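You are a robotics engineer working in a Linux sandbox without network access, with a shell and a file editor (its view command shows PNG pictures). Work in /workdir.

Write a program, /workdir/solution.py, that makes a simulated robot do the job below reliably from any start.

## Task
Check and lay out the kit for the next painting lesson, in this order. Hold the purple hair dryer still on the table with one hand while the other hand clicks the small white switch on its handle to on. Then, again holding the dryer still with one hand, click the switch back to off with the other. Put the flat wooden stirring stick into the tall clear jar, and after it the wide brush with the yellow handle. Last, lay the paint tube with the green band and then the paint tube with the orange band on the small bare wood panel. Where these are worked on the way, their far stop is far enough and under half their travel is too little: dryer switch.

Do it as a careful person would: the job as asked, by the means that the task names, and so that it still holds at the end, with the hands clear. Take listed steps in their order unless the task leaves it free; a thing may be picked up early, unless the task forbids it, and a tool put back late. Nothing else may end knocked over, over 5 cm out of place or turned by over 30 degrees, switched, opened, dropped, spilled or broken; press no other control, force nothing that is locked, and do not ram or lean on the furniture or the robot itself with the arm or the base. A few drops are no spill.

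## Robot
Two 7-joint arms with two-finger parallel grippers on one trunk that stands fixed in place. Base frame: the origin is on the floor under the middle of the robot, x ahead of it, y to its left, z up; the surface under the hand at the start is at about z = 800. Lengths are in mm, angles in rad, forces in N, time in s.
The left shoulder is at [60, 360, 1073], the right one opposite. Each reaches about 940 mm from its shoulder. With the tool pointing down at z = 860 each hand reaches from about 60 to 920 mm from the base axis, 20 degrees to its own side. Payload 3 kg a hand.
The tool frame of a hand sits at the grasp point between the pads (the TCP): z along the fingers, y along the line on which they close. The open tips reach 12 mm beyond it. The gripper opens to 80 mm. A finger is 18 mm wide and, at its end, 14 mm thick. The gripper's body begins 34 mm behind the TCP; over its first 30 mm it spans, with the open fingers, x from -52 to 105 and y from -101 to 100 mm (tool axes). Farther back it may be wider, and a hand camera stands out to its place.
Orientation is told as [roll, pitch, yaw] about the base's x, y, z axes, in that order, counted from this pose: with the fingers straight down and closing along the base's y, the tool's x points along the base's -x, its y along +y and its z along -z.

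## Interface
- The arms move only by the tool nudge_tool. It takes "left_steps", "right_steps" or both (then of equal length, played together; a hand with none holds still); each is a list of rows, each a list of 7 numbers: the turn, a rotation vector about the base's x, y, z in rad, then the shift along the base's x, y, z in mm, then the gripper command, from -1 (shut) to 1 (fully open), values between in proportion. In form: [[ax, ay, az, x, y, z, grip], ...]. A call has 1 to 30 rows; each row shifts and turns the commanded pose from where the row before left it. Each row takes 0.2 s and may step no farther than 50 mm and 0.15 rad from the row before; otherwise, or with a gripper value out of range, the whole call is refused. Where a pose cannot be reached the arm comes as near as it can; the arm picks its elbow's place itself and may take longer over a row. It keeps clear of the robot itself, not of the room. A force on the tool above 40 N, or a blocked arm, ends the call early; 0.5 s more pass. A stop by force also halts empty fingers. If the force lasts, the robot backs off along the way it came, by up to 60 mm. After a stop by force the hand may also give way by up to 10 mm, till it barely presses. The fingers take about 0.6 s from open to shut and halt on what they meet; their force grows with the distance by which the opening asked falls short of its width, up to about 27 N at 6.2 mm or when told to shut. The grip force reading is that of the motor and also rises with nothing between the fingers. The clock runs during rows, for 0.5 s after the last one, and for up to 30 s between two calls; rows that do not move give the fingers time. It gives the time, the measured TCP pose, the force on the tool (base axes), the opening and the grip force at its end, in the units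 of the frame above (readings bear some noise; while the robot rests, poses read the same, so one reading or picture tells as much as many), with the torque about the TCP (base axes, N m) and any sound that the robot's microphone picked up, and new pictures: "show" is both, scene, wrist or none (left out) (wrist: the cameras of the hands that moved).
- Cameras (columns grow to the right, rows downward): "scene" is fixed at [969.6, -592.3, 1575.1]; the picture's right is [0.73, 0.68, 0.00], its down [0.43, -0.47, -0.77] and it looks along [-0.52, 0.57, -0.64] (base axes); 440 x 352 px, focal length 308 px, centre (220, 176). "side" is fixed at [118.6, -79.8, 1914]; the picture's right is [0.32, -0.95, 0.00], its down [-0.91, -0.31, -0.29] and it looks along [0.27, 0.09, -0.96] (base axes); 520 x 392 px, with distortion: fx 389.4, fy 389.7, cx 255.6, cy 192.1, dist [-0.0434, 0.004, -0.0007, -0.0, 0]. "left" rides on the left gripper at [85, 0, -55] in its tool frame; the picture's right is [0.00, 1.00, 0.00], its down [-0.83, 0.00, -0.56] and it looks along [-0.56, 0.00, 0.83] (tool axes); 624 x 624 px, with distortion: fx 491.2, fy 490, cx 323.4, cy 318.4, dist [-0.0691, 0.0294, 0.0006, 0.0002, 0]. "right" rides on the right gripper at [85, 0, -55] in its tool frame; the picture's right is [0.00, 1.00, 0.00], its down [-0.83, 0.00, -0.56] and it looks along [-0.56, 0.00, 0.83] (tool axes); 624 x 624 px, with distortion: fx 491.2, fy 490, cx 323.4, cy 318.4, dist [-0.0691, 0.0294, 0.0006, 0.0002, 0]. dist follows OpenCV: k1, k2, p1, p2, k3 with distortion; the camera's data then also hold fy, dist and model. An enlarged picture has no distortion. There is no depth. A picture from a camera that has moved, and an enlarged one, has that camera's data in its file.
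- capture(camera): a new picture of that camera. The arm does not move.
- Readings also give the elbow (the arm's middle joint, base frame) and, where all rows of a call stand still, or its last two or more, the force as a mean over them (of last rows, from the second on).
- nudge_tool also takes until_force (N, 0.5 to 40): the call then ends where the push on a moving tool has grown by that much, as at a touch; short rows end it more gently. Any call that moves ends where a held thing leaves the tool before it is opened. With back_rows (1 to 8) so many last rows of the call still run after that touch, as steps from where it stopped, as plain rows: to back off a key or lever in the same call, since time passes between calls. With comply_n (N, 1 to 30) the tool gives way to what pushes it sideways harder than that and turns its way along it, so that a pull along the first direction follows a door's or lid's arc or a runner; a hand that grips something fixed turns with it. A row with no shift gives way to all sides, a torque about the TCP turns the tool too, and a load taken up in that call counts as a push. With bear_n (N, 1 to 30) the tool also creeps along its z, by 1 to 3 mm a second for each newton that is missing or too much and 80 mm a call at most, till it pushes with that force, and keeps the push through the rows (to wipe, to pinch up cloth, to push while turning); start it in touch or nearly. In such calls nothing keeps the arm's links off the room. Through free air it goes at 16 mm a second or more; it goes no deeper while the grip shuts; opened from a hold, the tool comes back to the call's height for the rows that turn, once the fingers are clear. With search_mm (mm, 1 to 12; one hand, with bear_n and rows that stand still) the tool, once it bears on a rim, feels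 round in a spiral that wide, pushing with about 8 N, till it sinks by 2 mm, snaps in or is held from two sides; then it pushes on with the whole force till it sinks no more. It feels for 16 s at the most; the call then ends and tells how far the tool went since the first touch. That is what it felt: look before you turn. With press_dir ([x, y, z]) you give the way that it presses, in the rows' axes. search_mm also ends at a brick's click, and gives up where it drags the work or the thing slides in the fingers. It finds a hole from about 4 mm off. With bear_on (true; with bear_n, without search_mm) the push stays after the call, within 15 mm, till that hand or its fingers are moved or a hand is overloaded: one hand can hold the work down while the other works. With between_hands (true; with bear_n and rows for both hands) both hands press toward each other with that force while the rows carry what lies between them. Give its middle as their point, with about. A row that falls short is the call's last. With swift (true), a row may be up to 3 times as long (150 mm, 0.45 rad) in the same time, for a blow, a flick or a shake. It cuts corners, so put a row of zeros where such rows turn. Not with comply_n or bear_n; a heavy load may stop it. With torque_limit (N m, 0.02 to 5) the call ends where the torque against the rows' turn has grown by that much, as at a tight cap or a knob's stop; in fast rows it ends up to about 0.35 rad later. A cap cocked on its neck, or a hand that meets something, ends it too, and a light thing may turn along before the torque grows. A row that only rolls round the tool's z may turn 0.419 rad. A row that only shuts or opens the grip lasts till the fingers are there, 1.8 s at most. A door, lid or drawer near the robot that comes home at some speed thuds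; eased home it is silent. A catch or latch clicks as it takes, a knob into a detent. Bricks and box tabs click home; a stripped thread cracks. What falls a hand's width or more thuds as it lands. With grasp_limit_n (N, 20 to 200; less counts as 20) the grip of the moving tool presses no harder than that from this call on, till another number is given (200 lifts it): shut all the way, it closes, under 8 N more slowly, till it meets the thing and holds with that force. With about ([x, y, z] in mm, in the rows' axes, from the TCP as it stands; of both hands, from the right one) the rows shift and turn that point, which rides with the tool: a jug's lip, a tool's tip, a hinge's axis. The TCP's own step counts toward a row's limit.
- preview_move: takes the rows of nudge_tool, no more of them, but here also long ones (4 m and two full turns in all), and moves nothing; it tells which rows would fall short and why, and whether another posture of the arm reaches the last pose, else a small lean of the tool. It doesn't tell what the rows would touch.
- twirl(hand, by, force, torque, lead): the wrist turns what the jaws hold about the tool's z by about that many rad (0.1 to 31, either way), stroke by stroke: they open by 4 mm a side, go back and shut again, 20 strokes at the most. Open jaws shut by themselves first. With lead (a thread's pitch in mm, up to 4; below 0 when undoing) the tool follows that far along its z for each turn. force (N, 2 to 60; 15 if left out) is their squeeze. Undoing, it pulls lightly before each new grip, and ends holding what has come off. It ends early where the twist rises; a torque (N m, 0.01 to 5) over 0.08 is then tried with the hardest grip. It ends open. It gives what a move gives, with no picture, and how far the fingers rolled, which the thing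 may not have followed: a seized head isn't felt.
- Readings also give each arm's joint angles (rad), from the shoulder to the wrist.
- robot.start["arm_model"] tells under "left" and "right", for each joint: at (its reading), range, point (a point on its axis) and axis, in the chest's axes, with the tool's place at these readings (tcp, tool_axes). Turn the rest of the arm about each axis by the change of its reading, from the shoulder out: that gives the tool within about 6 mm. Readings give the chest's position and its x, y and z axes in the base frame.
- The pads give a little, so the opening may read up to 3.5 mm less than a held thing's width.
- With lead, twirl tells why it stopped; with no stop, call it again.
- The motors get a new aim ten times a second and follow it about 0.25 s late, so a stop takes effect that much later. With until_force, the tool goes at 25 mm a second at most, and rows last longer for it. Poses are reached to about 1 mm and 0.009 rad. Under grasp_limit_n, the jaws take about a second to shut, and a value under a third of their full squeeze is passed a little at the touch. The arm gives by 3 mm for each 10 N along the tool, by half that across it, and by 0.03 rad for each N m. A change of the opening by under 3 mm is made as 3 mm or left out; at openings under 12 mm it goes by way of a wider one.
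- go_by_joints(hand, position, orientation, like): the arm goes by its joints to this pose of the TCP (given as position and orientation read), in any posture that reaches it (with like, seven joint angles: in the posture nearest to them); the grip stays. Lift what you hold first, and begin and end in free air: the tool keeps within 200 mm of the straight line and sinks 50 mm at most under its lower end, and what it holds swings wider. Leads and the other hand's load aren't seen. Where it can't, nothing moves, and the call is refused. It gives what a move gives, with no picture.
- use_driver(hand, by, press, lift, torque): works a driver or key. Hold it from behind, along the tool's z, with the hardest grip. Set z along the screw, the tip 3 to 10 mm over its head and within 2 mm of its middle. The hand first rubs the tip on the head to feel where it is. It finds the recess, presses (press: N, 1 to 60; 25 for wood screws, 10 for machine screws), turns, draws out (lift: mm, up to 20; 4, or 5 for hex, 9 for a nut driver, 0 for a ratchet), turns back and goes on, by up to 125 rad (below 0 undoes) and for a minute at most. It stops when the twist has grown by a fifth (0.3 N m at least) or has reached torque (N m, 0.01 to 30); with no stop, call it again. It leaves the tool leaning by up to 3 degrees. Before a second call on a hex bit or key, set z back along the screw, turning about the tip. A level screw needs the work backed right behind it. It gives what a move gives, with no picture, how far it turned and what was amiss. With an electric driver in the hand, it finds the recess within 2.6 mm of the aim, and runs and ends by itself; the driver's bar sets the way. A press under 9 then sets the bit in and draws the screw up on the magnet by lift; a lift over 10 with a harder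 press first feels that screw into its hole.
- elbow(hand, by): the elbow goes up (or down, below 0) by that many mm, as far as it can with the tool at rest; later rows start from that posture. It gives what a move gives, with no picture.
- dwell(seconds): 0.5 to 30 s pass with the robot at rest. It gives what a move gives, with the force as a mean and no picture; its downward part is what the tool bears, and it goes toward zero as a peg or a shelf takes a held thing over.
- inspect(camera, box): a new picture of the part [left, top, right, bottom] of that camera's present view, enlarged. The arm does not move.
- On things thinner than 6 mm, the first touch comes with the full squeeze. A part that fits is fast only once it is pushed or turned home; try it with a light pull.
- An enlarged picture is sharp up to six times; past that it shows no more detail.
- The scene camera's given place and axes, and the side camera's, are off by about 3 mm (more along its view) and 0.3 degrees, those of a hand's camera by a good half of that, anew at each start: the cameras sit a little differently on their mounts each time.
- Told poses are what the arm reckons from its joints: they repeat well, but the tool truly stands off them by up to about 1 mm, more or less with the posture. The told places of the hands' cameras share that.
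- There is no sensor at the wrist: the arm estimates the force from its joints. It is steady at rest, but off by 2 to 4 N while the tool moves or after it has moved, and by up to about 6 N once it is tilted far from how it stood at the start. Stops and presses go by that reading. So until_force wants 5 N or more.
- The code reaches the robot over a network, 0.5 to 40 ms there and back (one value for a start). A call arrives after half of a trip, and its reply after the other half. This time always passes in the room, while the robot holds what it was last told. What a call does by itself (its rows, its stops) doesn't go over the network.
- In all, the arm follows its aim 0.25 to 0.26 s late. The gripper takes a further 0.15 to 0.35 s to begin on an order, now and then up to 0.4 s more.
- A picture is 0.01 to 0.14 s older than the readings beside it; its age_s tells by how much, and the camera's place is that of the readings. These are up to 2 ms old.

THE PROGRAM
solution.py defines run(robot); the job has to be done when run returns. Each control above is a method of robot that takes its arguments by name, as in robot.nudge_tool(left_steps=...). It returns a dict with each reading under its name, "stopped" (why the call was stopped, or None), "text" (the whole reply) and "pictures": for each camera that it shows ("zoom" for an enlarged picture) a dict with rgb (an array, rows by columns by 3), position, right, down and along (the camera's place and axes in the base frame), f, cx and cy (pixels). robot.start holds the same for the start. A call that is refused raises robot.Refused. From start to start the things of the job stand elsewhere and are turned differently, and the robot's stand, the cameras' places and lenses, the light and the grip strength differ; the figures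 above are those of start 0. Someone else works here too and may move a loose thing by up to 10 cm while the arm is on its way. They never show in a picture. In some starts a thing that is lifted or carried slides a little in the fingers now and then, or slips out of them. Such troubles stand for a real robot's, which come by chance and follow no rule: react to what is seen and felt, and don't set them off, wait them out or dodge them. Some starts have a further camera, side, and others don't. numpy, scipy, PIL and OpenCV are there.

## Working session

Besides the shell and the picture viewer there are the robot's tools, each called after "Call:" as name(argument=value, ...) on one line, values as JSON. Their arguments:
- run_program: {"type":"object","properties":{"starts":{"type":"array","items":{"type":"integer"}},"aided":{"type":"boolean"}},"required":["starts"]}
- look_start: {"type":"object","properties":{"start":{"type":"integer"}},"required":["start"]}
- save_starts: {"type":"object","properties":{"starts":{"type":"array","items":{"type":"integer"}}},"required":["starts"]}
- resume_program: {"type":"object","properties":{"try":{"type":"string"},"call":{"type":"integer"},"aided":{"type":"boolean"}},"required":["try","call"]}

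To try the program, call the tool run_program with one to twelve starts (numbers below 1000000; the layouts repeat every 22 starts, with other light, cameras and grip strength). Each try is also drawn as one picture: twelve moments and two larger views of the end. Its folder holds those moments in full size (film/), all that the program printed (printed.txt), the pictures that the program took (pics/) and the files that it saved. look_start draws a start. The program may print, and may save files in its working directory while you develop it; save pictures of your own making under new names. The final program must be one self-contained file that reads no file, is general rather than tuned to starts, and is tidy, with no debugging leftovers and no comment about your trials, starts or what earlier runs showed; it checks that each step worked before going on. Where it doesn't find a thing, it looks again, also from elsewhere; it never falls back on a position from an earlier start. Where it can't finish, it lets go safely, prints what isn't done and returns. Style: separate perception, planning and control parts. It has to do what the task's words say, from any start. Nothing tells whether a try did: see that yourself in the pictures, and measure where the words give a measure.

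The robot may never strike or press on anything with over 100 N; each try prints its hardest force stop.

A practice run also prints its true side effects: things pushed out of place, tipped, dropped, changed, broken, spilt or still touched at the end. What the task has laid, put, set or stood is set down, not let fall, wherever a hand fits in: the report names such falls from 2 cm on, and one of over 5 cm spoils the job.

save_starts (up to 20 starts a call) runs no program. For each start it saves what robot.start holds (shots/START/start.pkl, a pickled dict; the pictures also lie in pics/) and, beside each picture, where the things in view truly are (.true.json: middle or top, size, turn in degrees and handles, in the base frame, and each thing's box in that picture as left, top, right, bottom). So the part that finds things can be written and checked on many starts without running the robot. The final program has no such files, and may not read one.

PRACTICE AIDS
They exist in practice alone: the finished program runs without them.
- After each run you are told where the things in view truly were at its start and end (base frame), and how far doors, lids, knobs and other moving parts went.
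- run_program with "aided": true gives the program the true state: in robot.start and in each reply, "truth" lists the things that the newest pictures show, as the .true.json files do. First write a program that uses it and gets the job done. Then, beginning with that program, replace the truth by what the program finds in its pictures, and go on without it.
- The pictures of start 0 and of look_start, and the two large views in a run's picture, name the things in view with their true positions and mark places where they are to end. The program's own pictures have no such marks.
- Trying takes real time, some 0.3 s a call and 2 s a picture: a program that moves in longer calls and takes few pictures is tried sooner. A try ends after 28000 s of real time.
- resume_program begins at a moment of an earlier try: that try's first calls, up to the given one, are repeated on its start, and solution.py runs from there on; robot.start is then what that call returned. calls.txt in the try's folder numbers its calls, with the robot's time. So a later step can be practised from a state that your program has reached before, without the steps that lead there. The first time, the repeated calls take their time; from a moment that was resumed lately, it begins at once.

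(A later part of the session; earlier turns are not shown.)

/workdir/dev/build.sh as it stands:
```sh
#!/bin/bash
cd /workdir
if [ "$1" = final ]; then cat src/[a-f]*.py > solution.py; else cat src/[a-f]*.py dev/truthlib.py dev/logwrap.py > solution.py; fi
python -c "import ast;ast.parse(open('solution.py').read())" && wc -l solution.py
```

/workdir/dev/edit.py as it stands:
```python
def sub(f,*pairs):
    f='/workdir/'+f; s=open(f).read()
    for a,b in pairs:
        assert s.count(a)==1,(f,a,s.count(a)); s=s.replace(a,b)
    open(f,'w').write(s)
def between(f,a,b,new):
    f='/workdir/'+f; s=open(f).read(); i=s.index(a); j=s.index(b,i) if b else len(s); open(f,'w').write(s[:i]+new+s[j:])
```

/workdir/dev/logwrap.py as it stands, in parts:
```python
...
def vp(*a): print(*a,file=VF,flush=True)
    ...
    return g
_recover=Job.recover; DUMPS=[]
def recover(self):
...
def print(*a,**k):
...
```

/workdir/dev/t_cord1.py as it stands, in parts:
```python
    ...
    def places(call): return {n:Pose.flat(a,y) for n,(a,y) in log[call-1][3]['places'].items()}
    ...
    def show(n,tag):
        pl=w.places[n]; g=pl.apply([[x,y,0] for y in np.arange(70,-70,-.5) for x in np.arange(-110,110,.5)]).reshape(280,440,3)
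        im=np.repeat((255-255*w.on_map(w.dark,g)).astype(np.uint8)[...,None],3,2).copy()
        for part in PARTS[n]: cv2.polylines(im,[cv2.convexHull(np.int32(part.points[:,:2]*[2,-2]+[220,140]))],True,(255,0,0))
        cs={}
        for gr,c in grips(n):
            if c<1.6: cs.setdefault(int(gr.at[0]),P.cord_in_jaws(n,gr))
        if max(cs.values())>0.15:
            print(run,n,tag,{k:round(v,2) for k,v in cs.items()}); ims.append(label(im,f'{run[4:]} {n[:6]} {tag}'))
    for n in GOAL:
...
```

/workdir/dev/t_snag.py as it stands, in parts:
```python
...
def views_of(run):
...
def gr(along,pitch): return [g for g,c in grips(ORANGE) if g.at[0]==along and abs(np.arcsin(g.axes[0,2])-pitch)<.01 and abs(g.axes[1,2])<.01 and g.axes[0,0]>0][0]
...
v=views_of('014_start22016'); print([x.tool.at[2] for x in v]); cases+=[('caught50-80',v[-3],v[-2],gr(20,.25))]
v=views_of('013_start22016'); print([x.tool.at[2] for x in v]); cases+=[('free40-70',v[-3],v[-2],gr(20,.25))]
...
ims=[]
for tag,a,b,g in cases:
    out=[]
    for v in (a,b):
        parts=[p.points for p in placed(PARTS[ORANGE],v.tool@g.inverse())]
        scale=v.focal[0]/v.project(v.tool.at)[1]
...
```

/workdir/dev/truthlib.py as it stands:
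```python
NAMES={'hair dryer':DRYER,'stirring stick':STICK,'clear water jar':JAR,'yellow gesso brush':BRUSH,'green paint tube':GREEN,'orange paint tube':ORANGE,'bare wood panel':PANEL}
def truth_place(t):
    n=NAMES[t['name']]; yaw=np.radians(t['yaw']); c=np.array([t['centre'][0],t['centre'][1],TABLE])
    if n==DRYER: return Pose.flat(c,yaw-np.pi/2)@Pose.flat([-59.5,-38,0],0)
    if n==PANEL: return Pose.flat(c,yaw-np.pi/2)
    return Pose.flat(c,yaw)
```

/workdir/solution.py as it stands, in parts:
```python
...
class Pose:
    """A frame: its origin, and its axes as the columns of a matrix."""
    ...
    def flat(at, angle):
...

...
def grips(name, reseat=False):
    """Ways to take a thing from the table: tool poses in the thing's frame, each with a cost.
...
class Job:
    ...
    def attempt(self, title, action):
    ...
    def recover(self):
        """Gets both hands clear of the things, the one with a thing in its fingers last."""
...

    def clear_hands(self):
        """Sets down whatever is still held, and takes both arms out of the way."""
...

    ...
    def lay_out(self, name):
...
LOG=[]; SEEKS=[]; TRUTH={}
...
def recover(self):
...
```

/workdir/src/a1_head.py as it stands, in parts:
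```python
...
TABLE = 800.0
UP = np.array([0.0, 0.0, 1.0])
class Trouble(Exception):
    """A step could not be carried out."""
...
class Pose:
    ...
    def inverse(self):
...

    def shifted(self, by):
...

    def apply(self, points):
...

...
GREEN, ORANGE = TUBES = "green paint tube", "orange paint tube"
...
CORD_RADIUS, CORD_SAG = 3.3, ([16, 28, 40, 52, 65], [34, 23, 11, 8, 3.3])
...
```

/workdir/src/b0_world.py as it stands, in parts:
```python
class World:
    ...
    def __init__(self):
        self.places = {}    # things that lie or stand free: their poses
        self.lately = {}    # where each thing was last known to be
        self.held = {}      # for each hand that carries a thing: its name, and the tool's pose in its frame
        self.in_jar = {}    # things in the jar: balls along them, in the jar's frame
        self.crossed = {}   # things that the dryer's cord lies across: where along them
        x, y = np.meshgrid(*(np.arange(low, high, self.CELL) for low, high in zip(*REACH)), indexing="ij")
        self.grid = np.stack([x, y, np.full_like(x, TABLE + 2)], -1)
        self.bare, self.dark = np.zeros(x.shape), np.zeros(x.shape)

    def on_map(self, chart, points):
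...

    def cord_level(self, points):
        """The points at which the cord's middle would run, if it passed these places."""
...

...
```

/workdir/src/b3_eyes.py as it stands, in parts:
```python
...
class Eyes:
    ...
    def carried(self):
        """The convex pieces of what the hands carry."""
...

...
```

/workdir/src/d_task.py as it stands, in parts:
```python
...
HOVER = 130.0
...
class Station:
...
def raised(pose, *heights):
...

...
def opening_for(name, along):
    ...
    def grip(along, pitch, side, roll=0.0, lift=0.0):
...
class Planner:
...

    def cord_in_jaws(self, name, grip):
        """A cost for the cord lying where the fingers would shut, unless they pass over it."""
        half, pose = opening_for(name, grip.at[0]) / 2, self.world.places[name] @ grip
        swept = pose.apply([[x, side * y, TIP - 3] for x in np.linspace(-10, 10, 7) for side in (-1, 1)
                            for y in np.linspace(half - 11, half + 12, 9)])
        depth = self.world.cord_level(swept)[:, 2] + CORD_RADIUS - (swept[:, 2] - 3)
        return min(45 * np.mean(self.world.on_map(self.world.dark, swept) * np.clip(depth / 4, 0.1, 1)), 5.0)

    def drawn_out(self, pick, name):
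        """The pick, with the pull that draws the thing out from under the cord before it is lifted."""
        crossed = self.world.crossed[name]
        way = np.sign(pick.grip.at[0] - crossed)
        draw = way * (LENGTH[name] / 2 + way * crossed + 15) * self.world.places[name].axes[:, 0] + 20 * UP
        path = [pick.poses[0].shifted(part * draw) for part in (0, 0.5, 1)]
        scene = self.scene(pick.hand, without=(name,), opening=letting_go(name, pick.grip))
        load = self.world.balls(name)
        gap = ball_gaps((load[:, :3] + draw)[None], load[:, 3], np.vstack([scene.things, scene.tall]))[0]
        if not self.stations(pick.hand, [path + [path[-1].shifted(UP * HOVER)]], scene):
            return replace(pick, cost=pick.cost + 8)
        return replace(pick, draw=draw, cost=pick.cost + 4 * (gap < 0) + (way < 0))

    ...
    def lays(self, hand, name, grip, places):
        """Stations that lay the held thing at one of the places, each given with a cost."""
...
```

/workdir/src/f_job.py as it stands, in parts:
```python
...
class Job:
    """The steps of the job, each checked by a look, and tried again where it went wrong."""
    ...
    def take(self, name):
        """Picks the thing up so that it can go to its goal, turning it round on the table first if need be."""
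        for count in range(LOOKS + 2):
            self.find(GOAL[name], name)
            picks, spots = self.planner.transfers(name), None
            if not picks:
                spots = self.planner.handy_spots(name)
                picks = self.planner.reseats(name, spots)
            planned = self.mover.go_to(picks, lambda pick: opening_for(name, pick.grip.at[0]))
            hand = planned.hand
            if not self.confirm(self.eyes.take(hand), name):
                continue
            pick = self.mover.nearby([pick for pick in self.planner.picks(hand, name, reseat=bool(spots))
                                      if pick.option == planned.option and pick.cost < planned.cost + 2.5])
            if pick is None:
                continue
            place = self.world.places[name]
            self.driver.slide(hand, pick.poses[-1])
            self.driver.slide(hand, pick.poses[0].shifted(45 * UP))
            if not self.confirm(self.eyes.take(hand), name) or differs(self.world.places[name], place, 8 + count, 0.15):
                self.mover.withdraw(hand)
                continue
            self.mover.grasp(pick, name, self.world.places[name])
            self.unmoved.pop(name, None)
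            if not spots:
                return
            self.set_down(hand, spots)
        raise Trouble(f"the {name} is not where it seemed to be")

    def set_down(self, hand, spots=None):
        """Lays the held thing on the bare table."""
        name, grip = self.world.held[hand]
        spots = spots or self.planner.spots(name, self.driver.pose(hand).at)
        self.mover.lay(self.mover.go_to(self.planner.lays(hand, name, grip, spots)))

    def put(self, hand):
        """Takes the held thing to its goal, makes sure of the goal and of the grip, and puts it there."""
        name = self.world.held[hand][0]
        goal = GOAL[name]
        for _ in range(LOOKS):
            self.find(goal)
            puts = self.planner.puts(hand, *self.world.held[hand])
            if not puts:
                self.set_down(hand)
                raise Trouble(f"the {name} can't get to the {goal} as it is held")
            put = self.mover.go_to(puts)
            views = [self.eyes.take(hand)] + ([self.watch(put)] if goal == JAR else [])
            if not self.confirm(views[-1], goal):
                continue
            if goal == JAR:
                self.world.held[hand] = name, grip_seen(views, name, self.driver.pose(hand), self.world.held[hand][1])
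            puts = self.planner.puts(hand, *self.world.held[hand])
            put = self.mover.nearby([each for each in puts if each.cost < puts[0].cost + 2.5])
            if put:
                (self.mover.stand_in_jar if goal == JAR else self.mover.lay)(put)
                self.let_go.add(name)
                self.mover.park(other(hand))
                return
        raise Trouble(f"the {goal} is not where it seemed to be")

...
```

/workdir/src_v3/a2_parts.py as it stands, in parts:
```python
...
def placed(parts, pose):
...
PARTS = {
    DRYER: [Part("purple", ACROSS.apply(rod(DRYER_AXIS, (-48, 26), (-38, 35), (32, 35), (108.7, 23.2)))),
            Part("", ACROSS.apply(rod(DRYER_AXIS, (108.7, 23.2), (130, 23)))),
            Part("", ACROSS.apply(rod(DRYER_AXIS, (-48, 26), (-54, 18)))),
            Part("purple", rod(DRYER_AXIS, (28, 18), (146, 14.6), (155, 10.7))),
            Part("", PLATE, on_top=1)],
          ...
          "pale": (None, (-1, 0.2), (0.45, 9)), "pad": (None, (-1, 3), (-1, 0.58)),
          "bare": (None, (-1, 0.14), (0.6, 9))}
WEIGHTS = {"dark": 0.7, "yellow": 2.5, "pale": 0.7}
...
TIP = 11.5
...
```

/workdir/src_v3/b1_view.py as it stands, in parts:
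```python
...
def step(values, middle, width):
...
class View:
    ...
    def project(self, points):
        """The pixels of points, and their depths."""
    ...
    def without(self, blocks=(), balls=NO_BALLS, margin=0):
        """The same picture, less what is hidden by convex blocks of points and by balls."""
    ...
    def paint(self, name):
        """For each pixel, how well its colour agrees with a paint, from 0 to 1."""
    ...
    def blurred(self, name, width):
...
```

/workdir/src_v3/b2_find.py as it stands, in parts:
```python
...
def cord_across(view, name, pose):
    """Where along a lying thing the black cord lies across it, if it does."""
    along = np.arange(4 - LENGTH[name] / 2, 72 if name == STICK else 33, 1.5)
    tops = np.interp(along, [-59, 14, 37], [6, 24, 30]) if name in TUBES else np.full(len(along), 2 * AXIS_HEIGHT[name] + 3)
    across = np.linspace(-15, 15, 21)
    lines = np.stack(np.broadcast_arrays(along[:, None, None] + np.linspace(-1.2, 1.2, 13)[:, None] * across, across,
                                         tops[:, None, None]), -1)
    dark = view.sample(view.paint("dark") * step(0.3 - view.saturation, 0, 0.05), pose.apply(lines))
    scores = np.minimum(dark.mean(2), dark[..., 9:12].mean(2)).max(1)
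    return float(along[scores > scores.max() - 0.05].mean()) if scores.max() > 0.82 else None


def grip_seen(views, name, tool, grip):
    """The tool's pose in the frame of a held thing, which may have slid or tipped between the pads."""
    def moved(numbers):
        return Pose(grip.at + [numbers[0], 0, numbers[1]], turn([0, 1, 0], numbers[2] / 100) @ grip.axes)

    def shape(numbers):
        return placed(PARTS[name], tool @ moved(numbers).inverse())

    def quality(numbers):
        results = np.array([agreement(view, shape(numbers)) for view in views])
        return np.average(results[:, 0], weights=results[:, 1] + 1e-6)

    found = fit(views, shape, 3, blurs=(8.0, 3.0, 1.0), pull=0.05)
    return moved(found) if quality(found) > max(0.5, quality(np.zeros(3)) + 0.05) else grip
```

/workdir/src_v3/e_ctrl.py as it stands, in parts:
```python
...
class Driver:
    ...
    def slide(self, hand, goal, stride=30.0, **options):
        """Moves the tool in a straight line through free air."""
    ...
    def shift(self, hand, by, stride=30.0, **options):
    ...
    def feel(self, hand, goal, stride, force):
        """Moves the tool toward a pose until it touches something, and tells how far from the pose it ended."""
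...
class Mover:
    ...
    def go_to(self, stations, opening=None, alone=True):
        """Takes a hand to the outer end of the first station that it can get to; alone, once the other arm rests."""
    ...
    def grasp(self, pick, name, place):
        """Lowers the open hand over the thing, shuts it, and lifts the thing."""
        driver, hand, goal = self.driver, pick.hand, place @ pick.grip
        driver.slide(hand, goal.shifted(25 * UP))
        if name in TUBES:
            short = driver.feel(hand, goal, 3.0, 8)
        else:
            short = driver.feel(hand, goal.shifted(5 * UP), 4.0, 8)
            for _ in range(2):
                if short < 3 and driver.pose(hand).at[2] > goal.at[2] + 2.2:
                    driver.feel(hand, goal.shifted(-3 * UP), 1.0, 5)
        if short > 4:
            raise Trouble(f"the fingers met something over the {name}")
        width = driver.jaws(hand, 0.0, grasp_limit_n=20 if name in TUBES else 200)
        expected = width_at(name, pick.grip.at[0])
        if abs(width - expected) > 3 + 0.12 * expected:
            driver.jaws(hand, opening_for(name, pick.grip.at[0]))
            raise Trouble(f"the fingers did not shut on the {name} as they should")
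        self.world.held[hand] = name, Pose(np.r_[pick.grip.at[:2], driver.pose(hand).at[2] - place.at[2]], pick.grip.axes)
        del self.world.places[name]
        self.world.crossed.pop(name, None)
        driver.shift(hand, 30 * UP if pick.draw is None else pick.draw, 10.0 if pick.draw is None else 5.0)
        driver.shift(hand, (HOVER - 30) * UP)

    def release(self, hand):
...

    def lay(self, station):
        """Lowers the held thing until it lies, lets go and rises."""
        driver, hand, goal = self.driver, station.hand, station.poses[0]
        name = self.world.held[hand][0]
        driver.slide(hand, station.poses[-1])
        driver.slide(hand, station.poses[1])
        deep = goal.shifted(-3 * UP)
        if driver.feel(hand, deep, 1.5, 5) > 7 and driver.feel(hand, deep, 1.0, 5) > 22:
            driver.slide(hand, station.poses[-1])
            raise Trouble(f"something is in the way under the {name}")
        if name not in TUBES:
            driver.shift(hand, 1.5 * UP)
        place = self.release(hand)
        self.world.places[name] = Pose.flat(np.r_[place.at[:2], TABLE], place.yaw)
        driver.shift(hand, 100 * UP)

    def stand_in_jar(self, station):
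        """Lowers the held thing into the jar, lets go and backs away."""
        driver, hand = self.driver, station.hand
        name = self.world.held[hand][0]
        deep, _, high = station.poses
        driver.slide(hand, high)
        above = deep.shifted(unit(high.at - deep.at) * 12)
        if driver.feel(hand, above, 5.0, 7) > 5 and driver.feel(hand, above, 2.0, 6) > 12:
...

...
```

View /workdir/tmp/m1.png

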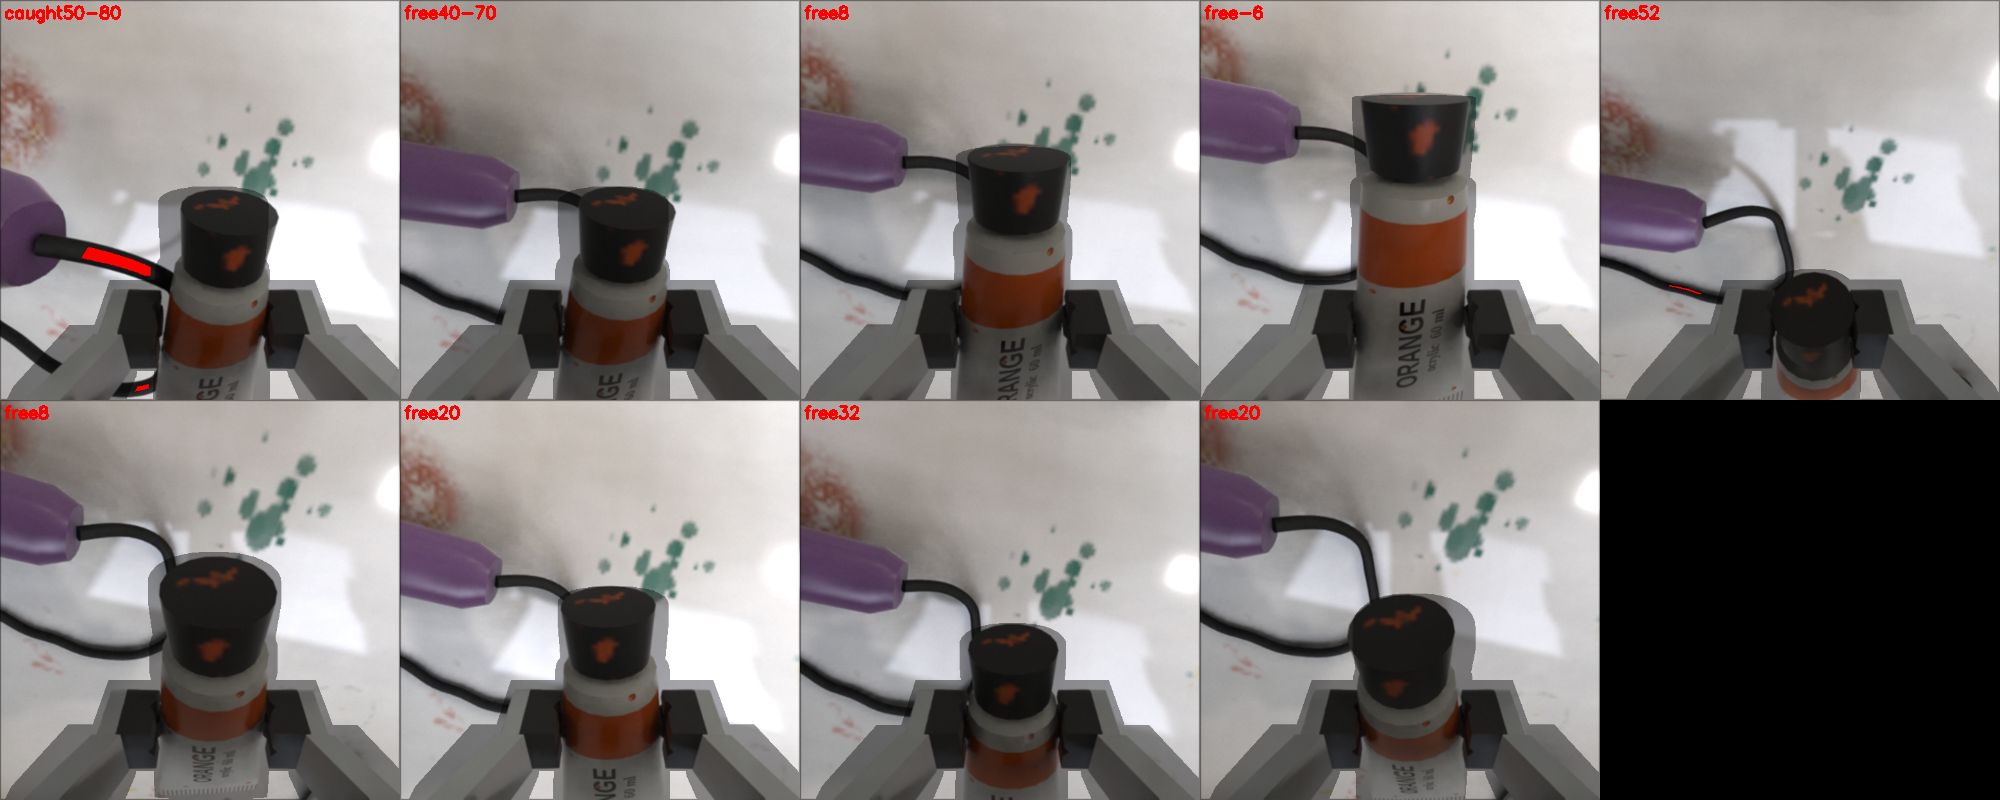

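```bash
cd /workdir; python - <<'E'
exec(open('dev/edit.py').read())
sub('src/b2_find.py',
('''def grip_seen(views''','''def cord_at_jaws(views, tcp):
    """Whether the cord has come along with a rising hand: it then stays near the jaws in both views, and as thick."""
    middle, depth = views[-1].project(tcp)
    scale, thickness = views[-1].focal[0] / depth, []
    for view in views:
        black = (view.paint("dark") > 0.5) | (view.clear == 0)
        cores = ndimage.distance_transform_edt(black) > 1.7 * CORD_RADIUS * scale
        narrow = black & (view.clear > 0) & (ndimage.distance_transform_edt(~cores) > 1.7 * CORD_RADIUS * scale)
        thickness.append(ndimage.distance_transform_edt(narrow) / scale)
    rows, columns = np.indices(views[-1].clear.shape)
    near = np.hypot(columns - middle[0], rows - middle[1]) < 45 * scale
    lasting = np.minimum(ndimage.maximum_filter(thickness[0], int(8 * scale)), thickness[1])
    return lasting[near].max() > 0.75 * CORD_RADIUS


def grip_seen(views'''))
sub('src/b0_world.py',
('''        x, y = np.meshgrid(''','''        self.snags = []     # grips that trapped the cord: the thing's name, and where along it
        x, y = np.meshgrid('''))
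between('src/d_task.py','    def cord_in_jaws(self','    def drawn_out(','''    def cord_in_jaws(self, name, grip):
        """A cost for the cord lying where the fingers would shut, unless they pass over it."""
        half, pose = opening_for(name, grip.at[0]) / 2, self.world.places[name] @ grip
        swept = pose.apply([[x, side * y, TIP - 3] for x in np.linspace(-11, 11, 7) for side in (-1, 1)
                            for y in np.linspace(half - 9, half + 12, 8)])
        depth = self.world.cord_level(swept)[:, 2] + CORD_RADIUS - (swept[:, 2] - 3)
        risk = self.world.on_map(self.world.dark, swept) * np.clip(depth / 7, 0.05, 3)
        snags = sum(thing == name and abs(along - grip.at[0]) < 8 for thing, along in self.world.snags)
        return min(40 * risk.mean(), 5.0) + 4 * snags

''')
sub('src/e_ctrl.py',
('''shuts it, and lifts the thing."""''','''shuts it, and lifts the thing a little."""'''),
('''        driver.shift(hand, 30 * UP if pick.draw is None else pick.draw, 10.0 if pick.draw is None else 5.0)
        driver.shift(hand, (HOVER - 30) * UP)
''','''        if pick.draw is not None:
            driver.shift(hand, pick.draw, 5.0)
        driver.shift(hand, (goal.at[2] + 45 - driver.pose(hand).at[2]) * UP, 10.0)
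'''),
('''    def lay(self, station):
        """Lowers the held thing until it lies, lets go and rises."""
        driver, hand, goal = self.driver, station.hand, station.poses[0]
        name = self.world.held[hand][0]
        driver.slide(hand, station.poses[-1])
        driver.slide(hand, station.poses[1])
        deep = goal.shifted(-3 * UP)
        if driver.feel(hand, deep, 1.5, 5) > 7 and driver.feel(hand, deep, 1.0, 5) > 22:
            driver.slide(hand, station.poses[-1])
''','''    def lay(self, hand, poses):
        """Lowers the held thing through the poses, from the last to the first, until it lies; lets go and rises."""
        driver, name = self.driver, self.world.held[hand][0]
        for pose in poses[:0:-1]:
            driver.slide(hand, pose)
        deep = poses[0].shifted(-3 * UP)
        if driver.feel(hand, deep, 1.5, 5) > 7 and driver.feel(hand, deep, 1.0, 5) > 22:
            driver.slide(hand, poses[-1])
'''),
('''    def stand_in_jar(self, station):
        """Lowers the held thing into the jar, lets go and backs away."""
        driver, hand = self.driver, station.hand
        name = self.world.held[hand][0]
        deep, _, high = station.poses
''','''    def stand_in_jar(self, hand, poses):
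        """Lowers the held thing into the jar, lets go and backs away."""
        driver, name = self.driver, self.world.held[hand][0]
        deep, _, high = poses
'''))
sub('src/f_job.py',
('''            self.unmoved.pop(name, None)
''','''            self.unmoved.pop(name, None)
            self.lift(hand)
'''),
('''    def set_down(self, hand, spots=None):''','''    def lift(self, hand):
        """Lifts the gripped thing clear. A tube that has trapped the cord under its belly is laid down again."""
        driver, (name, grip) = self.driver, self.world.held[hand]
        low = driver.pose(hand).shifted((TABLE + grip.at[2] - driver.pose(hand).at[2]) * UP)
        if name in TUBES:
            views = [self.eyes.take(hand).without(self.eyes.carried(), margin=15)]
            driver.shift(hand, 35 * UP, 10.0)
            views.append(self.eyes.take(hand).without(self.eyes.carried(), margin=15))
            if cord_at_jaws(views, driver.pose(hand).at):
                self.world.snags.append((name, grip.at[0]))
                self.mover.lay(hand, raised(low, 45))
                raise Trouble(f"the cord came along with the {name}")
        driver.slide(hand, low.shifted(HOVER * UP))

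    def set_down(self, hand, spots=None):'''),
('''        self.mover.lay(self.mover.go_to(self.planner.lays(hand, name, grip, spots)))''',
'''        self.mover.lay(hand, self.mover.go_to(self.planner.lays(hand, name, grip, spots)).poses)'''),
('''else self.mover.lay)(put)''','''else self.mover.lay)(hand, put.poses)'''))
sub('dev/logwrap.py',('''_recover=Job.recover''','''_caj=cord_at_jaws
def cord_at_jaws(views,tcp):
    r=_caj(views,tcp); vp('    SNAG',r); return r
_recover=Job.recover'''))
s=open('dev/t_snag.py').read(); s=s[:s.index('ims=[]')]+'''
for tag,a,b,g in cases:
    t=time.time(); print(tag,cord_at_jaws([v.without([p.points for p in placed(PARTS[ORANGE],v.tool@g.inverse())],margin=15) for v in (a,b)],b.tool.at),'%.2f'%(time.time()-t))
'''; open('dev/t_snag.py','w').write(s)
sub('dev/t_cord1.py',("{k:round(v,2) for k,v in cs.items()}","{k:round(float(v),1) for k,v in cs.items()}"),("max(cs.values())>0.15","max(cs.values())>0.35"))
E
python dev/t_snag.py; python dev/t_cord1.py 012_start22016 010_start6 012_start15411 012_start13210 012_start17614 012_start19815 012_start11008 011_start1032 011_start2033 011_start3026 011_start4019
```

```text
[np.float64(849.5), np.float64(870.0), np.float64(900.2), np.float64(950.4)]
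[np.float64(819.7), np.float64(820.2), np.float64(839.6), np.float64(860.2), np.float64(889.8), np.float64(949.7)]
caught50-80 True 0.09
free40-70 False 0.09
free8 False 0.09
free-6 False 0.09
free52 False 0.09
free8 False 0.09
free20 False 0.09
free32 False 0.09
free20 False 0.09
012_start22016 brush survey {-70: 0.3, -80: 1.0, -58: 0.8, 69: 0.4}
012_start22016 orange paint tube survey {20: 5.0, 32: 5.0, 8: 3.0, -6: 0.8, 52: 5.0}
012_start22016 brush close {-70: 1.3, -80: 0.2, -58: 0.4, 69: 3.4}
012_start22016 orange paint tube close {20: 2.0, 32: 5.0, 8: 0.5, -6: 0.1, 52: 5.0}
010_start6 orange paint tube survey {20: 0.0, 32: 0.0, 8: 0.2, -6: 0.5, 52: 0.0}
010_start6 orange paint tube close {20: 0.0, 32: 0.0, 8: 0.1, -6: 0.9, 52: 0.0}
012_start15411 orange paint tube survey {20: 0.3, 32: 0.4, 8: 0.2, -6: 0.6, 52: 0.0}
012_start15411 orange paint tube close {20: 0.4, 32: 0.4, 8: 0.2, -6: 0.4, 52: 0.1}
012_start13210 brush close {-70: 0.5, -80: 0.4, -58: 0.8, 69: 0.0}
012_start17614 stirring stick survey {-65: 0.0, -53: 0.0, 65: 0.5, 53: 0.8}
012_start17614 stirring stick close {-65: 0.0, -53: 0.0, 65: 0.7, 53: 0.3}
012_start19815 brush close {-70: 0.0, -80: 0.0, -58: 0.0, 69: 0.6}
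012_start11008 stirring stick survey {-65: 3.6, -53: 0.7, 65: 0.0, 53: 0.0}
012_start11008 stirring stick close {-65: 4.5, -53: 1.7, 65: 0.0, 53: 0.0}
011_start1032 brush survey {-70: 0.0, -80: 0.0, -58: 0.0, 69: 4.8}
011_start1032 green paint tube survey {20: 1.5, 32: 0.0, 8: 1.8, -6: 0.6, 52: 0.0}
011_start1032 brush close {-70: 0.0, -80: 0.0, -58: 0.0, 69: 4.0}
011_start1032 green paint tube close {20: 2.0, 32: 0.2, 8: 2.4, -6: 0.7, 52: 0.0}
011_start2033 stirring stick survey {-65: 0.0, -53: 0.4, 65: 0.0, 53: 0.0}
011_start2033 stirring stick close {-65: 0.0, -53: 0.5, 65: 0.0, 53: 0.0}
011_start3026 orange paint tube survey {20: 0.0, 32: 0.0, 8: 0.0, -6: 0.0, 52: 1.8}
011_start3026 orange paint tube close {20: 0.0, 32: 0.0, 8: 0.0, -6: 0.0, 52: 4.6}
```

```bash
cd /workdir; cat > dev/exp3.py <<'E'

def run(robot):
    J=Job(robot); d=J.driver; w=J.world; h='right'; n=ORANGE
    w.places={k:Pose.flat(a,y) for k,(a,y) in {'hair dryer': ([531.5, -132.0, 800.0], -0.007), 'jar': ([438.3, 373.4, 800.0], 0.0), 'wood panel': ([700.6, 51.5, 800.0], -0.001), 'green paint tube': ([706.1, 21.5, 809.0], 0.008)}.items()}
    J.eyes.errors={'left': np.array([ 0.11, -0.15, -0.9 ]), 'right': np.array([-1.42,  0.95, -0.76])}
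    d.openings[h]=0.0
    g=[g for g,c in grips(n) if g.at[0]==20 and abs(np.arcsin(g.axes[0,2])-.25)<.01 and abs(g.axes[1,2])<.01 and g.axes[0,0]>0][0]
    w.held[h]=(n,g); d.shift(h,15*UP,10.0)
    try: J.lift(h)
    except Trouble as t: print(t); J.recover()
    print(J.attempt('x',lambda:J.lay_out(n))); J.clear_hands()
    pickle.dump(LOG,open('log.pkl','wb'))
E
dev/build.sh; cat dev/exp3.py >> solution.py
```

```text
2102 solution.py
```

Call:
resume_program(try="runs/012_start22016", call=137)

```text
start 22016: the program ran to its end; ended at 315 s after 55 calls; force stops 0; side effects: none; picture: runs/016_start22016/film.png
truly, at the start (base frame, mm): hair dryer middle [590.0, -94.0, 835.0], turned 90.0 degrees; dryer switch middle [599.0, -132.0, 855.0], slid to 0.0 (shut 0.0, open 13.0); stirring stick middle [411.0, 198.0, 801.0], turned 82.0 degrees; clear water jar middle [437.0, 373.0, 885.0], turned 38.0 degrees; yellow gesso brush middle [297.0, 182.0, 805.0], turned -86.0 degrees; green paint tube middle [388.0, -100.0, 809.0], turned -29.0 degrees; bare wood panel middle [700.0, 50.0, 804.0], turned 90.0 degrees; orange paint tube middle [742.0, -167.0, 812.0], turned 97.0 degrees
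truly, at the end (base frame, mm): hair dryer middle [601.0, -90.0, 835.0], turned 90.0 degrees; dryer switch middle [610.0, -128.0, 855.0], slid to 0.0 (shut 0.0, open 13.0); stirring stick middle [411.0, 378.0, 878.0], turned -13.0 degrees; clear water jar middle [437.0, 373.0, 885.0], turned 38.0 degrees; yellow gesso brush middle [428.0, 390.0, 899.0], turned -63.0 degrees; green paint tube middle [705.0, 21.0, 818.0], turned 0.0 degrees; bare wood panel middle [700.0, 50.0, 804.0], turned 90.0 degrees; orange paint tube middle [695.0, 77.0, 819.0], turned -179.0 degrees
truly, parts that move: dryer switch slides from 0 (shut) to 13 (open) mm: 0 at the start, 0 to 0 on the way, 0 at the end
the cord came along with the orange paint tube
Trouble while trying to x: the cord came along with the orange paint tube
True
```

```bash
cd /workdir; grep -v "^  \[" runs/016_start22016/verbose.txt | cut -c1-150 | head -70; ls runs/016_start22016/pics/*.png | xargs -n1 basename | tr '\n' ' '; python - <<'E'
import cv2,glob,numpy as np
fs=sorted(glob.glob('runs/016_start22016/pics/*_right.png'))
fs=[f for f in fs if int(f.split('/')[-1][:3])>165][:12]
im=[cv2.putText(cv2.resize(cv2.imread(f),(312,312)),f.split('/')[-1],(4,18),0,.55,(0,0,255),2) for f in fs]
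while len(im)<12: im.append(im[0]*0)
cv2.imwrite('tmp/m1.png',np.vstack([np.hstack(im[:6]),np.hstack(im[6:])]))
E
```

```text
    SNAG True
> lay right
PRINT the cord came along with the orange paint tube
> recover
> take orange paint tube
> find wood panel orange paint tube
> go_to
< go_to right cost 0.6 [ 740.3 -161.9  818.5] x8 z18 p0.00 r0.00 s-1 0.0s
> confirm orange paint tube
    saw orange paint tube [ 743.9 -167.5  800. ] 93 q0.84 sh1.00  
< confirm True 0.4s
> nearby
< nearby right cost 0.9 [ 743.5 -159.5  818.5] x8 z18 p0.00 r0.00 s-1 0.0s
> confirm orange paint tube
    saw orange paint tube [ 743.3 -167.   800. ] 92 q0.88 sh1.00  
< confirm True 0.3s
> grasp orange paint tube
    SNAG True
> lay right
PRINT Trouble while trying to x: the cord came along with the orange paint tube
> recover
> take orange paint tube
> find wood panel orange paint tube
> go_to
< go_to right cost 1.9 [ 744.3 -173.6  817.5] x-6 z18 p0.00 r0.00 s-1 0.0s
> confirm orange paint tube
    saw orange paint tube [ 743.1 -167.5  800. ] 92 q0.87 sh1.00  
< confirm True 0.4s
> nearby
< nearby right cost 1.6 [ 743.3 -173.5  817.5] x-6 z18 p0.00 r0.00 s-1 0.0s
> confirm orange paint tube
    saw orange paint tube [ 742.7 -165.8  800. ] 92 q0.91 sh1.00  
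< confirm True 0.3s
> grasp orange paint tube
    SNAG False
> put right
> find wood panel
> go_to
< go_to right cost 0.4 [699.1  81.5 826.5]  0.0s
> confirm wood panel
    saw green paint tube [703.8  20.6 809. ] 1 q0.85 sh0.88  
    saw wood panel [699.5  50.7 800. ] -0 q0.98 sh0.52  
< confirm True 0.3s
> nearby
< nearby right cost 0.4 [698.1  80.7 826.5]  0.0s
> lay right
> is_in_place orange paint tube
> find wood panel
> view_of
> go_to
< go_to right cost 0.3 [ 678.1   50.7 1010.4]  0.0s
    saw orange paint tube [694.1  77.1 809. ] -179 q0.77 sh1.00  
    saw wood panel [699.3  50.9 800. ] -0 q0.99 sh0.45  
< is_in_place True 0.7s
PRINT True
168_right.png 170_right.png 180_right.png 184_right.png 189_right.png 191_right.png 201_right.png 204_right.png 210_right.png 212_right.png 215_right.png 224_right.png 
```

View /workdir/tmp/m1.png

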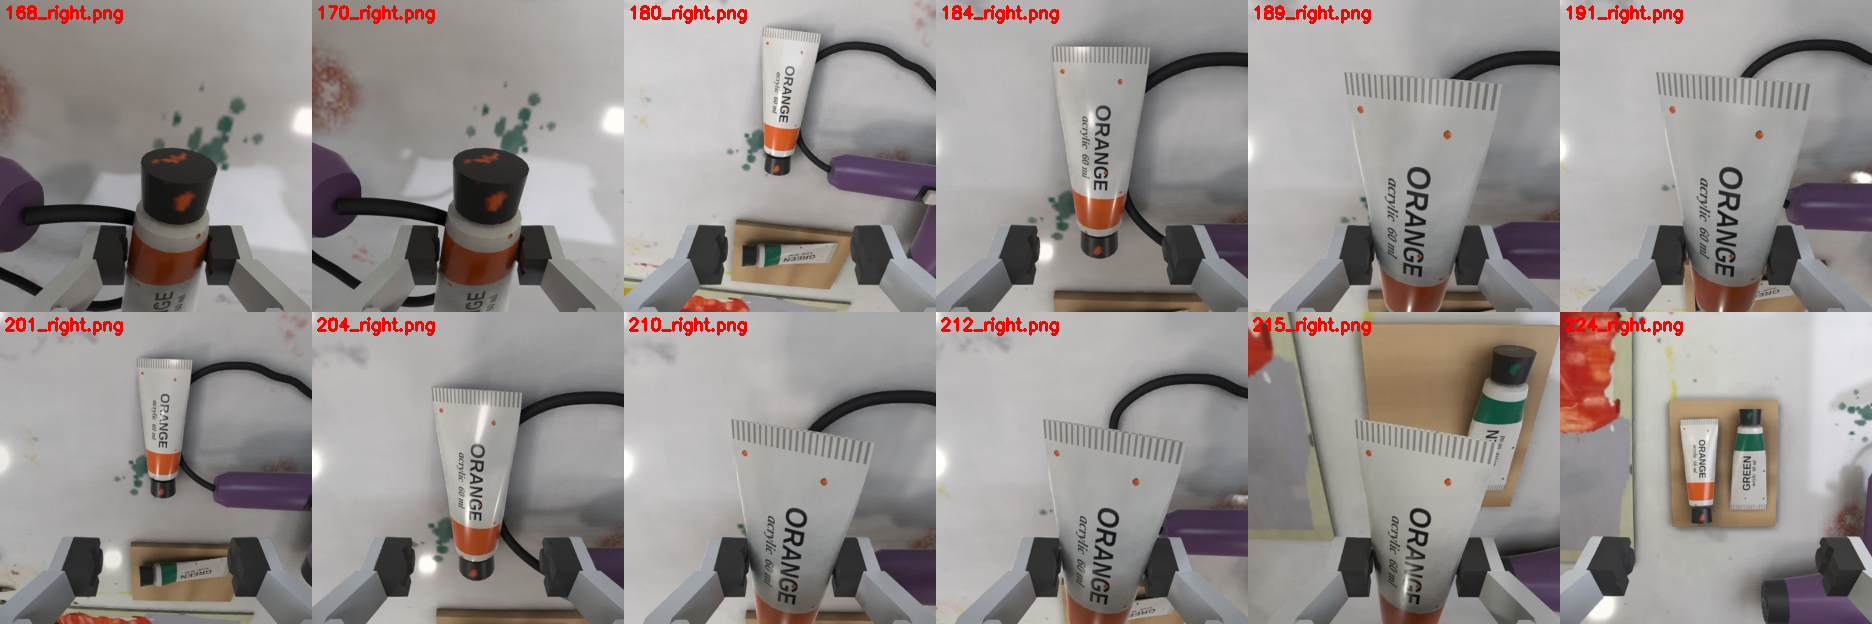

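```bash
cd /workdir; python - <<'E'
exec(open('dev/edit.py').read())
sub('src/a2_parts.py',
('''          "bare": (None, (-1, 0.14), (0.6, 9))}''','''          "bare": (None, (-1, 0.14), (0.6, 9)), "black": (None, (-1, 0.3), (-1, 0.44))}'''))
sub('src/b2_find.py',
('''view.paint("dark") * step(0.3 - view.saturation, 0, 0.05)''','''view.paint("black")'''),
('''(view.paint("dark") > 0.5) | (view.clear == 0)''','''(view.blurred("black", 2.0) > 0.5) | (view.clear == 0)'''))
sub('dev/t_snag.py',('''
for tag,a,b,g in cases:''','''
v=views_of('016_start22016')
def g2(along): return [g for g,c in grips(ORANGE) if g.at[0]==along and abs(g.axes[0,2])<.01 and abs(g.axes[1,2])<.01 and g.axes[0,0]<0][0]
cases+=[('caught45-80',v[0],v[1],gr(20,.25)),('free8-',v[4],v[5],g2(8)),('free-6-',v[8],v[9],g2(-6))]
import inspect
src=open('/workdir/src/b2_find.py').read(); src=src[src.index('def cord_at_jaws'):src.index('def grip_seen')].replace('lasting[near].max() > 0.75 * CORD_RADIUS','(round(lasting[near].max(),1),np.unravel_index((lasting*near).argmax(),near.shape))'); exec(src)
for tag,a,b,g in cases:'''))
E
python dev/t_snag.py
```

```text
[np.float64(849.5), np.float64(870.0), np.float64(900.2), np.float64(950.4)]
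[np.float64(819.7), np.float64(820.2), np.float64(839.6), np.float64(860.2), np.float64(889.8), np.float64(949.7)]
caught50-80 (np.float64(3.3), (np.int64(394), np.int64(135))) 0.11
free40-70 (np.float64(0.6), (np.int64(310), np.int64(223))) 0.11
free8 (np.float64(0.0), (np.int64(0), np.int64(0))) 0.11
free-6 (np.float64(0.0), (np.int64(0), np.int64(0))) 0.11
free52 (np.float64(1.7), (np.int64(448), np.int64(122))) 0.12
free8 (np.float64(0.0), (np.int64(0), np.int64(0))) 0.11
free20 (np.float64(0.0), (np.int64(0), np.int64(0))) 0.11
free32 (np.float64(1.2), (np.int64(339), np.int64(272))) 0.11
free20 (np.float64(1.4), (np.int64(294), np.int64(269))) 0.11
caught45-80 (np.float64(3.4), (np.int64(414), np.int64(121))) 0.11
free8- (np.float64(0.0), (np.int64(0), np.int64(0))) 0.11
free-6- (np.float64(0.0), (np.int64(0), np.int64(0))) 0.10
```

```bash
cd /workdir; dev/build.sh
```

```text
2102 solution.py
```

Call:
run_program(starts=[33016,44013,55017,66018,77019,88021])

```text
start 33016: the program ran to its end; ended at 260 s after 153 calls; force stops 0; side effects: none; picture: runs/017_start33016/film.png
truly, at the start (base frame, mm): hair dryer middle [590.0, -94.0, 835.0], turned 90.0 degrees; dryer switch middle [600.0, -132.0, 855.0], slid to 0.0 (shut 0.0, open 13.0); stirring stick middle [411.0, 198.0, 801.0], turned 82.0 degrees; clear water jar middle [437.0, 373.0, 885.0], turned 38.0 degrees; yellow gesso brush middle [297.0, 182.0, 805.0], turned -86.0 degrees; green paint tube middle [388.0, -100.0, 809.0], turned -29.0 degrees; bare wood panel middle [700.0, 50.0, 804.0], turned 90.0 degrees; orange paint tube middle [742.0, -166.0, 812.0], turned 97.0 degrees
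truly, at the end (base frame, mm): hair dryer middle [590.0, -93.0, 835.0], turned 91.0 degrees; dryer switch middle [600.0, -131.0, 855.0], slid to 0.0 (shut 0.0, open 13.0); stirring stick middle [413.0, 362.0, 878.0], turned 38.0 degrees; clear water jar middle [437.0, 373.0, 885.0], turned 38.0 degrees; yellow gesso brush middle [432.0, 385.0, 897.0], turned -68.0 degrees; green paint tube middle [701.0, 23.0, 818.0], turned 179.0 degrees; bare wood panel middle [700.0, 50.0, 804.0], turned 90.0 degrees; orange paint tube middle [686.0, 94.0, 819.0], turned 4.0 degrees
truly, parts that move: dryer switch slides from 0 (shut) to 13 (open) mm: 0 at the start, 0 to 13 on the way, 0 at the end
Done.

start 44013: the program ran to its end; ended at 260 s after 158 calls; force stops 0; side effects: none; picture: runs/017_start44013/film.png
truly, at the start (base frame, mm): hair dryer middle [540.0, -194.0, 835.0], turned 90.0 degrees; dryer switch middle [549.0, -232.0, 855.0], slid to 0.0 (shut 0.0, open 13.0); stirring stick middle [408.0, -85.0, 801.0], turned -61.0 degrees; clear water jar middle [375.0, 230.0, 885.0], turned -152.0 degrees; yellow gesso brush middle [270.0, 20.0, 805.0], turned 90.0 degrees; green paint tube middle [271.0, -158.0, 809.0], turned -63.0 degrees; bare wood panel middle [650.0, -50.0, 804.0], turned 90.0 degrees; orange paint tube middle [762.0, -241.0, 810.0], turned -38.0 degrees; hair dryer cord middle [415.0, -416.0, 807.0]; hair dryer plug middle [270.0, -648.0, 930.0], turned -180.0 degrees
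truly, at the end (base frame, mm): hair dryer middle [540.0, -194.0, 835.0], turned 90.0 degrees; dryer switch middle [549.0, -232.0, 855.0], slid to 0.0 (shut 0.0, open 13.0); stirring stick middle [397.0, 245.0, 878.0], turned -148.0 degrees; clear water jar middle [375.0, 230.0, 885.0], turned -152.0 degrees; yellow gesso brush middle [351.0, 223.0, 901.0], turned -18.0 degrees; green paint tube middle [650.0, -19.0, 818.0], turned 0.0 degrees; bare wood panel middle [650.0, -50.0, 804.0], turned 90.0 degrees; orange paint tube middle [650.0, -80.0, 819.0], turned -179.0 degrees
truly, parts that move: dryer switch slides from 0 (shut) to 13 (open) mm: 0 at the start, 0 to 13 on the way, 0 at the end
Done.

start 55017: the program ran to its end; ended at 263 s after 163 calls; force stops 0; side effects: none; picture: runs/017_start55017/film.png
truly, at the start (base frame, mm): hair dryer middle [444.0, -186.0, 835.0], turned -177.0 degrees; dryer switch middle [481.0, -174.0, 855.0], slid to 0.0 (shut 0.0, open 13.0); stirring stick middle [393.0, 13.0, 801.0], turned 160.0 degrees; clear water jar middle [345.0, 239.0, 885.0], turned 153.0 degrees; yellow gesso brush middle [254.0, -19.0, 805.0], turned 108.0 degrees; green paint tube middle [264.0, -229.0, 809.0], turned 36.0 degrees; bare wood panel middle [650.0, -50.0, 804.0], turned 90.0 degrees; orange paint tube middle [838.0, -335.0, 810.0], turned 22.0 degrees
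truly, at the end (base frame, mm): hair dryer middle [444.0, -185.0, 835.0], turned -177.0 degrees; dryer switch middle [481.0, -174.0, 855.0], slid to 0.0 (shut 0.0, open 13.0); stirring stick middle [317.0, 240.0, 878.0], turned -179.0 degrees; clear water jar middle [345.0, 239.0, 885.0], turned 153.0 degrees; yellow gesso brush middle [330.0, 246.0, 899.0], turned -20.0 degrees; green paint tube middle [650.0, -18.0, 818.0], turned -179.0 degrees; bare wood panel middle [650.0, -50.0, 804.0], turned 90.0 degrees; orange paint tube middle [653.0, -79.0, 819.0], turned 0.0 degrees
truly, parts that move: dryer switch slides from 0 (shut) to 13 (open) mm: 0 at the start, 0 to 13 on the way, 0 at the end
seek wood panel True @ 150
Done.

start 66018: the program ran to its end; ended at 257 s after 151 calls; force stops 0; side effects: none; picture: runs/017_start66018/film.png
truly, at the start (base frame, mm): hair dryer middle [546.0, -58.0, 834.0], turned 173.0 degrees; dryer switch middle [584.0, -53.0, 854.0], slid to -0.0 (shut 0.0, open 13.0); stirring stick middle [537.0, 306.0, 801.0], turned -174.0 degrees; clear water jar middle [547.0, 131.0, 885.0], turned 62.0 degrees; yellow gesso brush middle [390.0, 274.0, 805.0], turned -55.0 degrees; green paint tube middle [365.0, -15.0, 809.0], turned -110.0 degrees; bare wood panel middle [785.0, 4.0, 804.0], turned 92.0 degrees; orange paint tube middle [851.0, -175.0, 810.0], turned -36.0 degrees
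truly, at the end (base frame, mm): hair dryer middle [545.0, -58.0, 834.0], turned 174.0 degrees; dryer switch middle [584.0, -52.0, 854.0], slid to -0.0 (shut 0.0, open 13.0); stirring stick middle [527.0, 152.0, 878.0], turned -69.0 degrees; clear water jar middle [547.0, 131.0, 885.0], turned 62.0 degrees; yellow gesso brush middle [537.0, 142.0, 898.0], turned -47.0 degrees; green paint tube middle [786.0, -27.0, 818.0], turned 4.0 degrees; bare wood panel middle [785.0, 4.0, 804.0], turned 92.0 degrees; orange paint tube middle [778.0, 34.0, 819.0], turned 3.0 degrees
truly, parts that move: dryer switch slides from 0 (shut) to 13 (open) mm: -0 at the start, -0 to 13 on the way, -0 at the end
Done.

start 77019: the program ran to its end; ended at 268 s after 164 calls; force stops 0; side effects: none; picture: runs/017_start77019/film.png
truly, at the start (base frame, mm): hair dryer middle [640.0, -144.0, 835.0], turned 90.0 degrees; dryer switch middle [649.0, -182.0, 855.0], slid to 0.0 (shut 0.0, open 13.0); stirring stick middle [501.0, -7.0, 801.0], turned 119.0 degrees; clear water jar middle [542.0, 320.0, 885.0], turned -73.0 degrees; yellow gesso brush middle [431.0, 236.0, 805.0], turned 91.0 degrees; green paint tube middle [428.0, -153.0, 809.0], turned 129.0 degrees; bare wood panel middle [750.0, 0.0, 804.0], turned 90.0 degrees; orange paint tube middle [832.0, -143.0, 810.0], turned -11.0 degrees; hair dryer cord middle [515.0, -366.0, 807.0]
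truly, at the end (base frame, mm): hair dryer middle [640.0, -143.0, 835.0], turned 91.0 degrees; dryer switch middle [650.0, -181.0, 855.0], slid to 0.0 (shut 0.0, open 13.0); stirring stick middle [556.0, 338.0, 877.0], turned 46.0 degrees; clear water jar middle [542.0, 320.0, 885.0], turned -73.0 degrees; yellow gesso brush middle [556.0, 331.0, 899.0], turned -157.0 degrees; green paint tube middle [751.0, 31.0, 818.0], turned -180.0 degrees; bare wood panel middle [750.0, 0.0, 804.0], turned 90.0 degrees; orange paint tube middle [743.0, -30.0, 819.0], turned 1.0 degrees
truly, parts that move: dryer switch slides from 0 (shut) to 13 (open) mm: 0 at the start, 0 to 13 on the way, 0 at the end
grip x-70 z15 p0.70 r0.00 s+1 -> x-69 z16 p0.71 r0.00 s+1 @ 91
seek wood panel True @ 150
Done.

start 88021: the program ran to its end; ended at 256 s after 153 calls; force stops 0; side effects: none; picture: runs/017_start88021/film.png
truly, at the start (base frame, mm): hair dryer middle [640.0, -94.0, 835.0], turned 90.0 degrees; dryer switch middle [649.0, -132.0, 855.0], slid to 0.0 (shut 0.0, open 13.0); stirring stick middle [497.0, 59.0, 801.0], turned -31.0 degrees; clear water jar middle [454.0, 427.0, 885.0], turned -14.0 degrees; yellow gesso brush middle [352.0, 85.0, 805.0], turned 86.0 degrees; green paint tube middle [454.0, -131.0, 809.0], turned -83.0 degrees; bare wood panel middle [750.0, 50.0, 804.0], turned 90.0 degrees; orange paint tube middle [728.0, -275.0, 810.0], turned -9.0 degrees
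truly, at the end (base frame, mm): hair dryer middle [640.0, -94.0, 835.0], turned 90.0 degrees; dryer switch middle [649.0, -132.0, 855.0], slid to 0.0 (shut 0.0, open 13.0); stirring stick middle [455.0, 453.0, 877.0], turned -94.0 degrees; clear water jar middle [454.0, 427.0, 885.0], turned -14.0 degrees; yellow gesso brush middle [443.0, 434.0, 897.0], turned -2.0 degrees; green paint tube middle [754.0, 82.0, 818.0], turned 1.0 degrees; bare wood panel middle [750.0, 50.0, 804.0], turned 90.0 degrees; orange paint tube middle [751.0, 22.0, 819.0], turned -180.0 degrees
truly, parts that move: dryer switch slides from 0 (shut) to 13 (open) mm: 0 at the start, 0 to 13 on the way, 0 at the end
Done.
```

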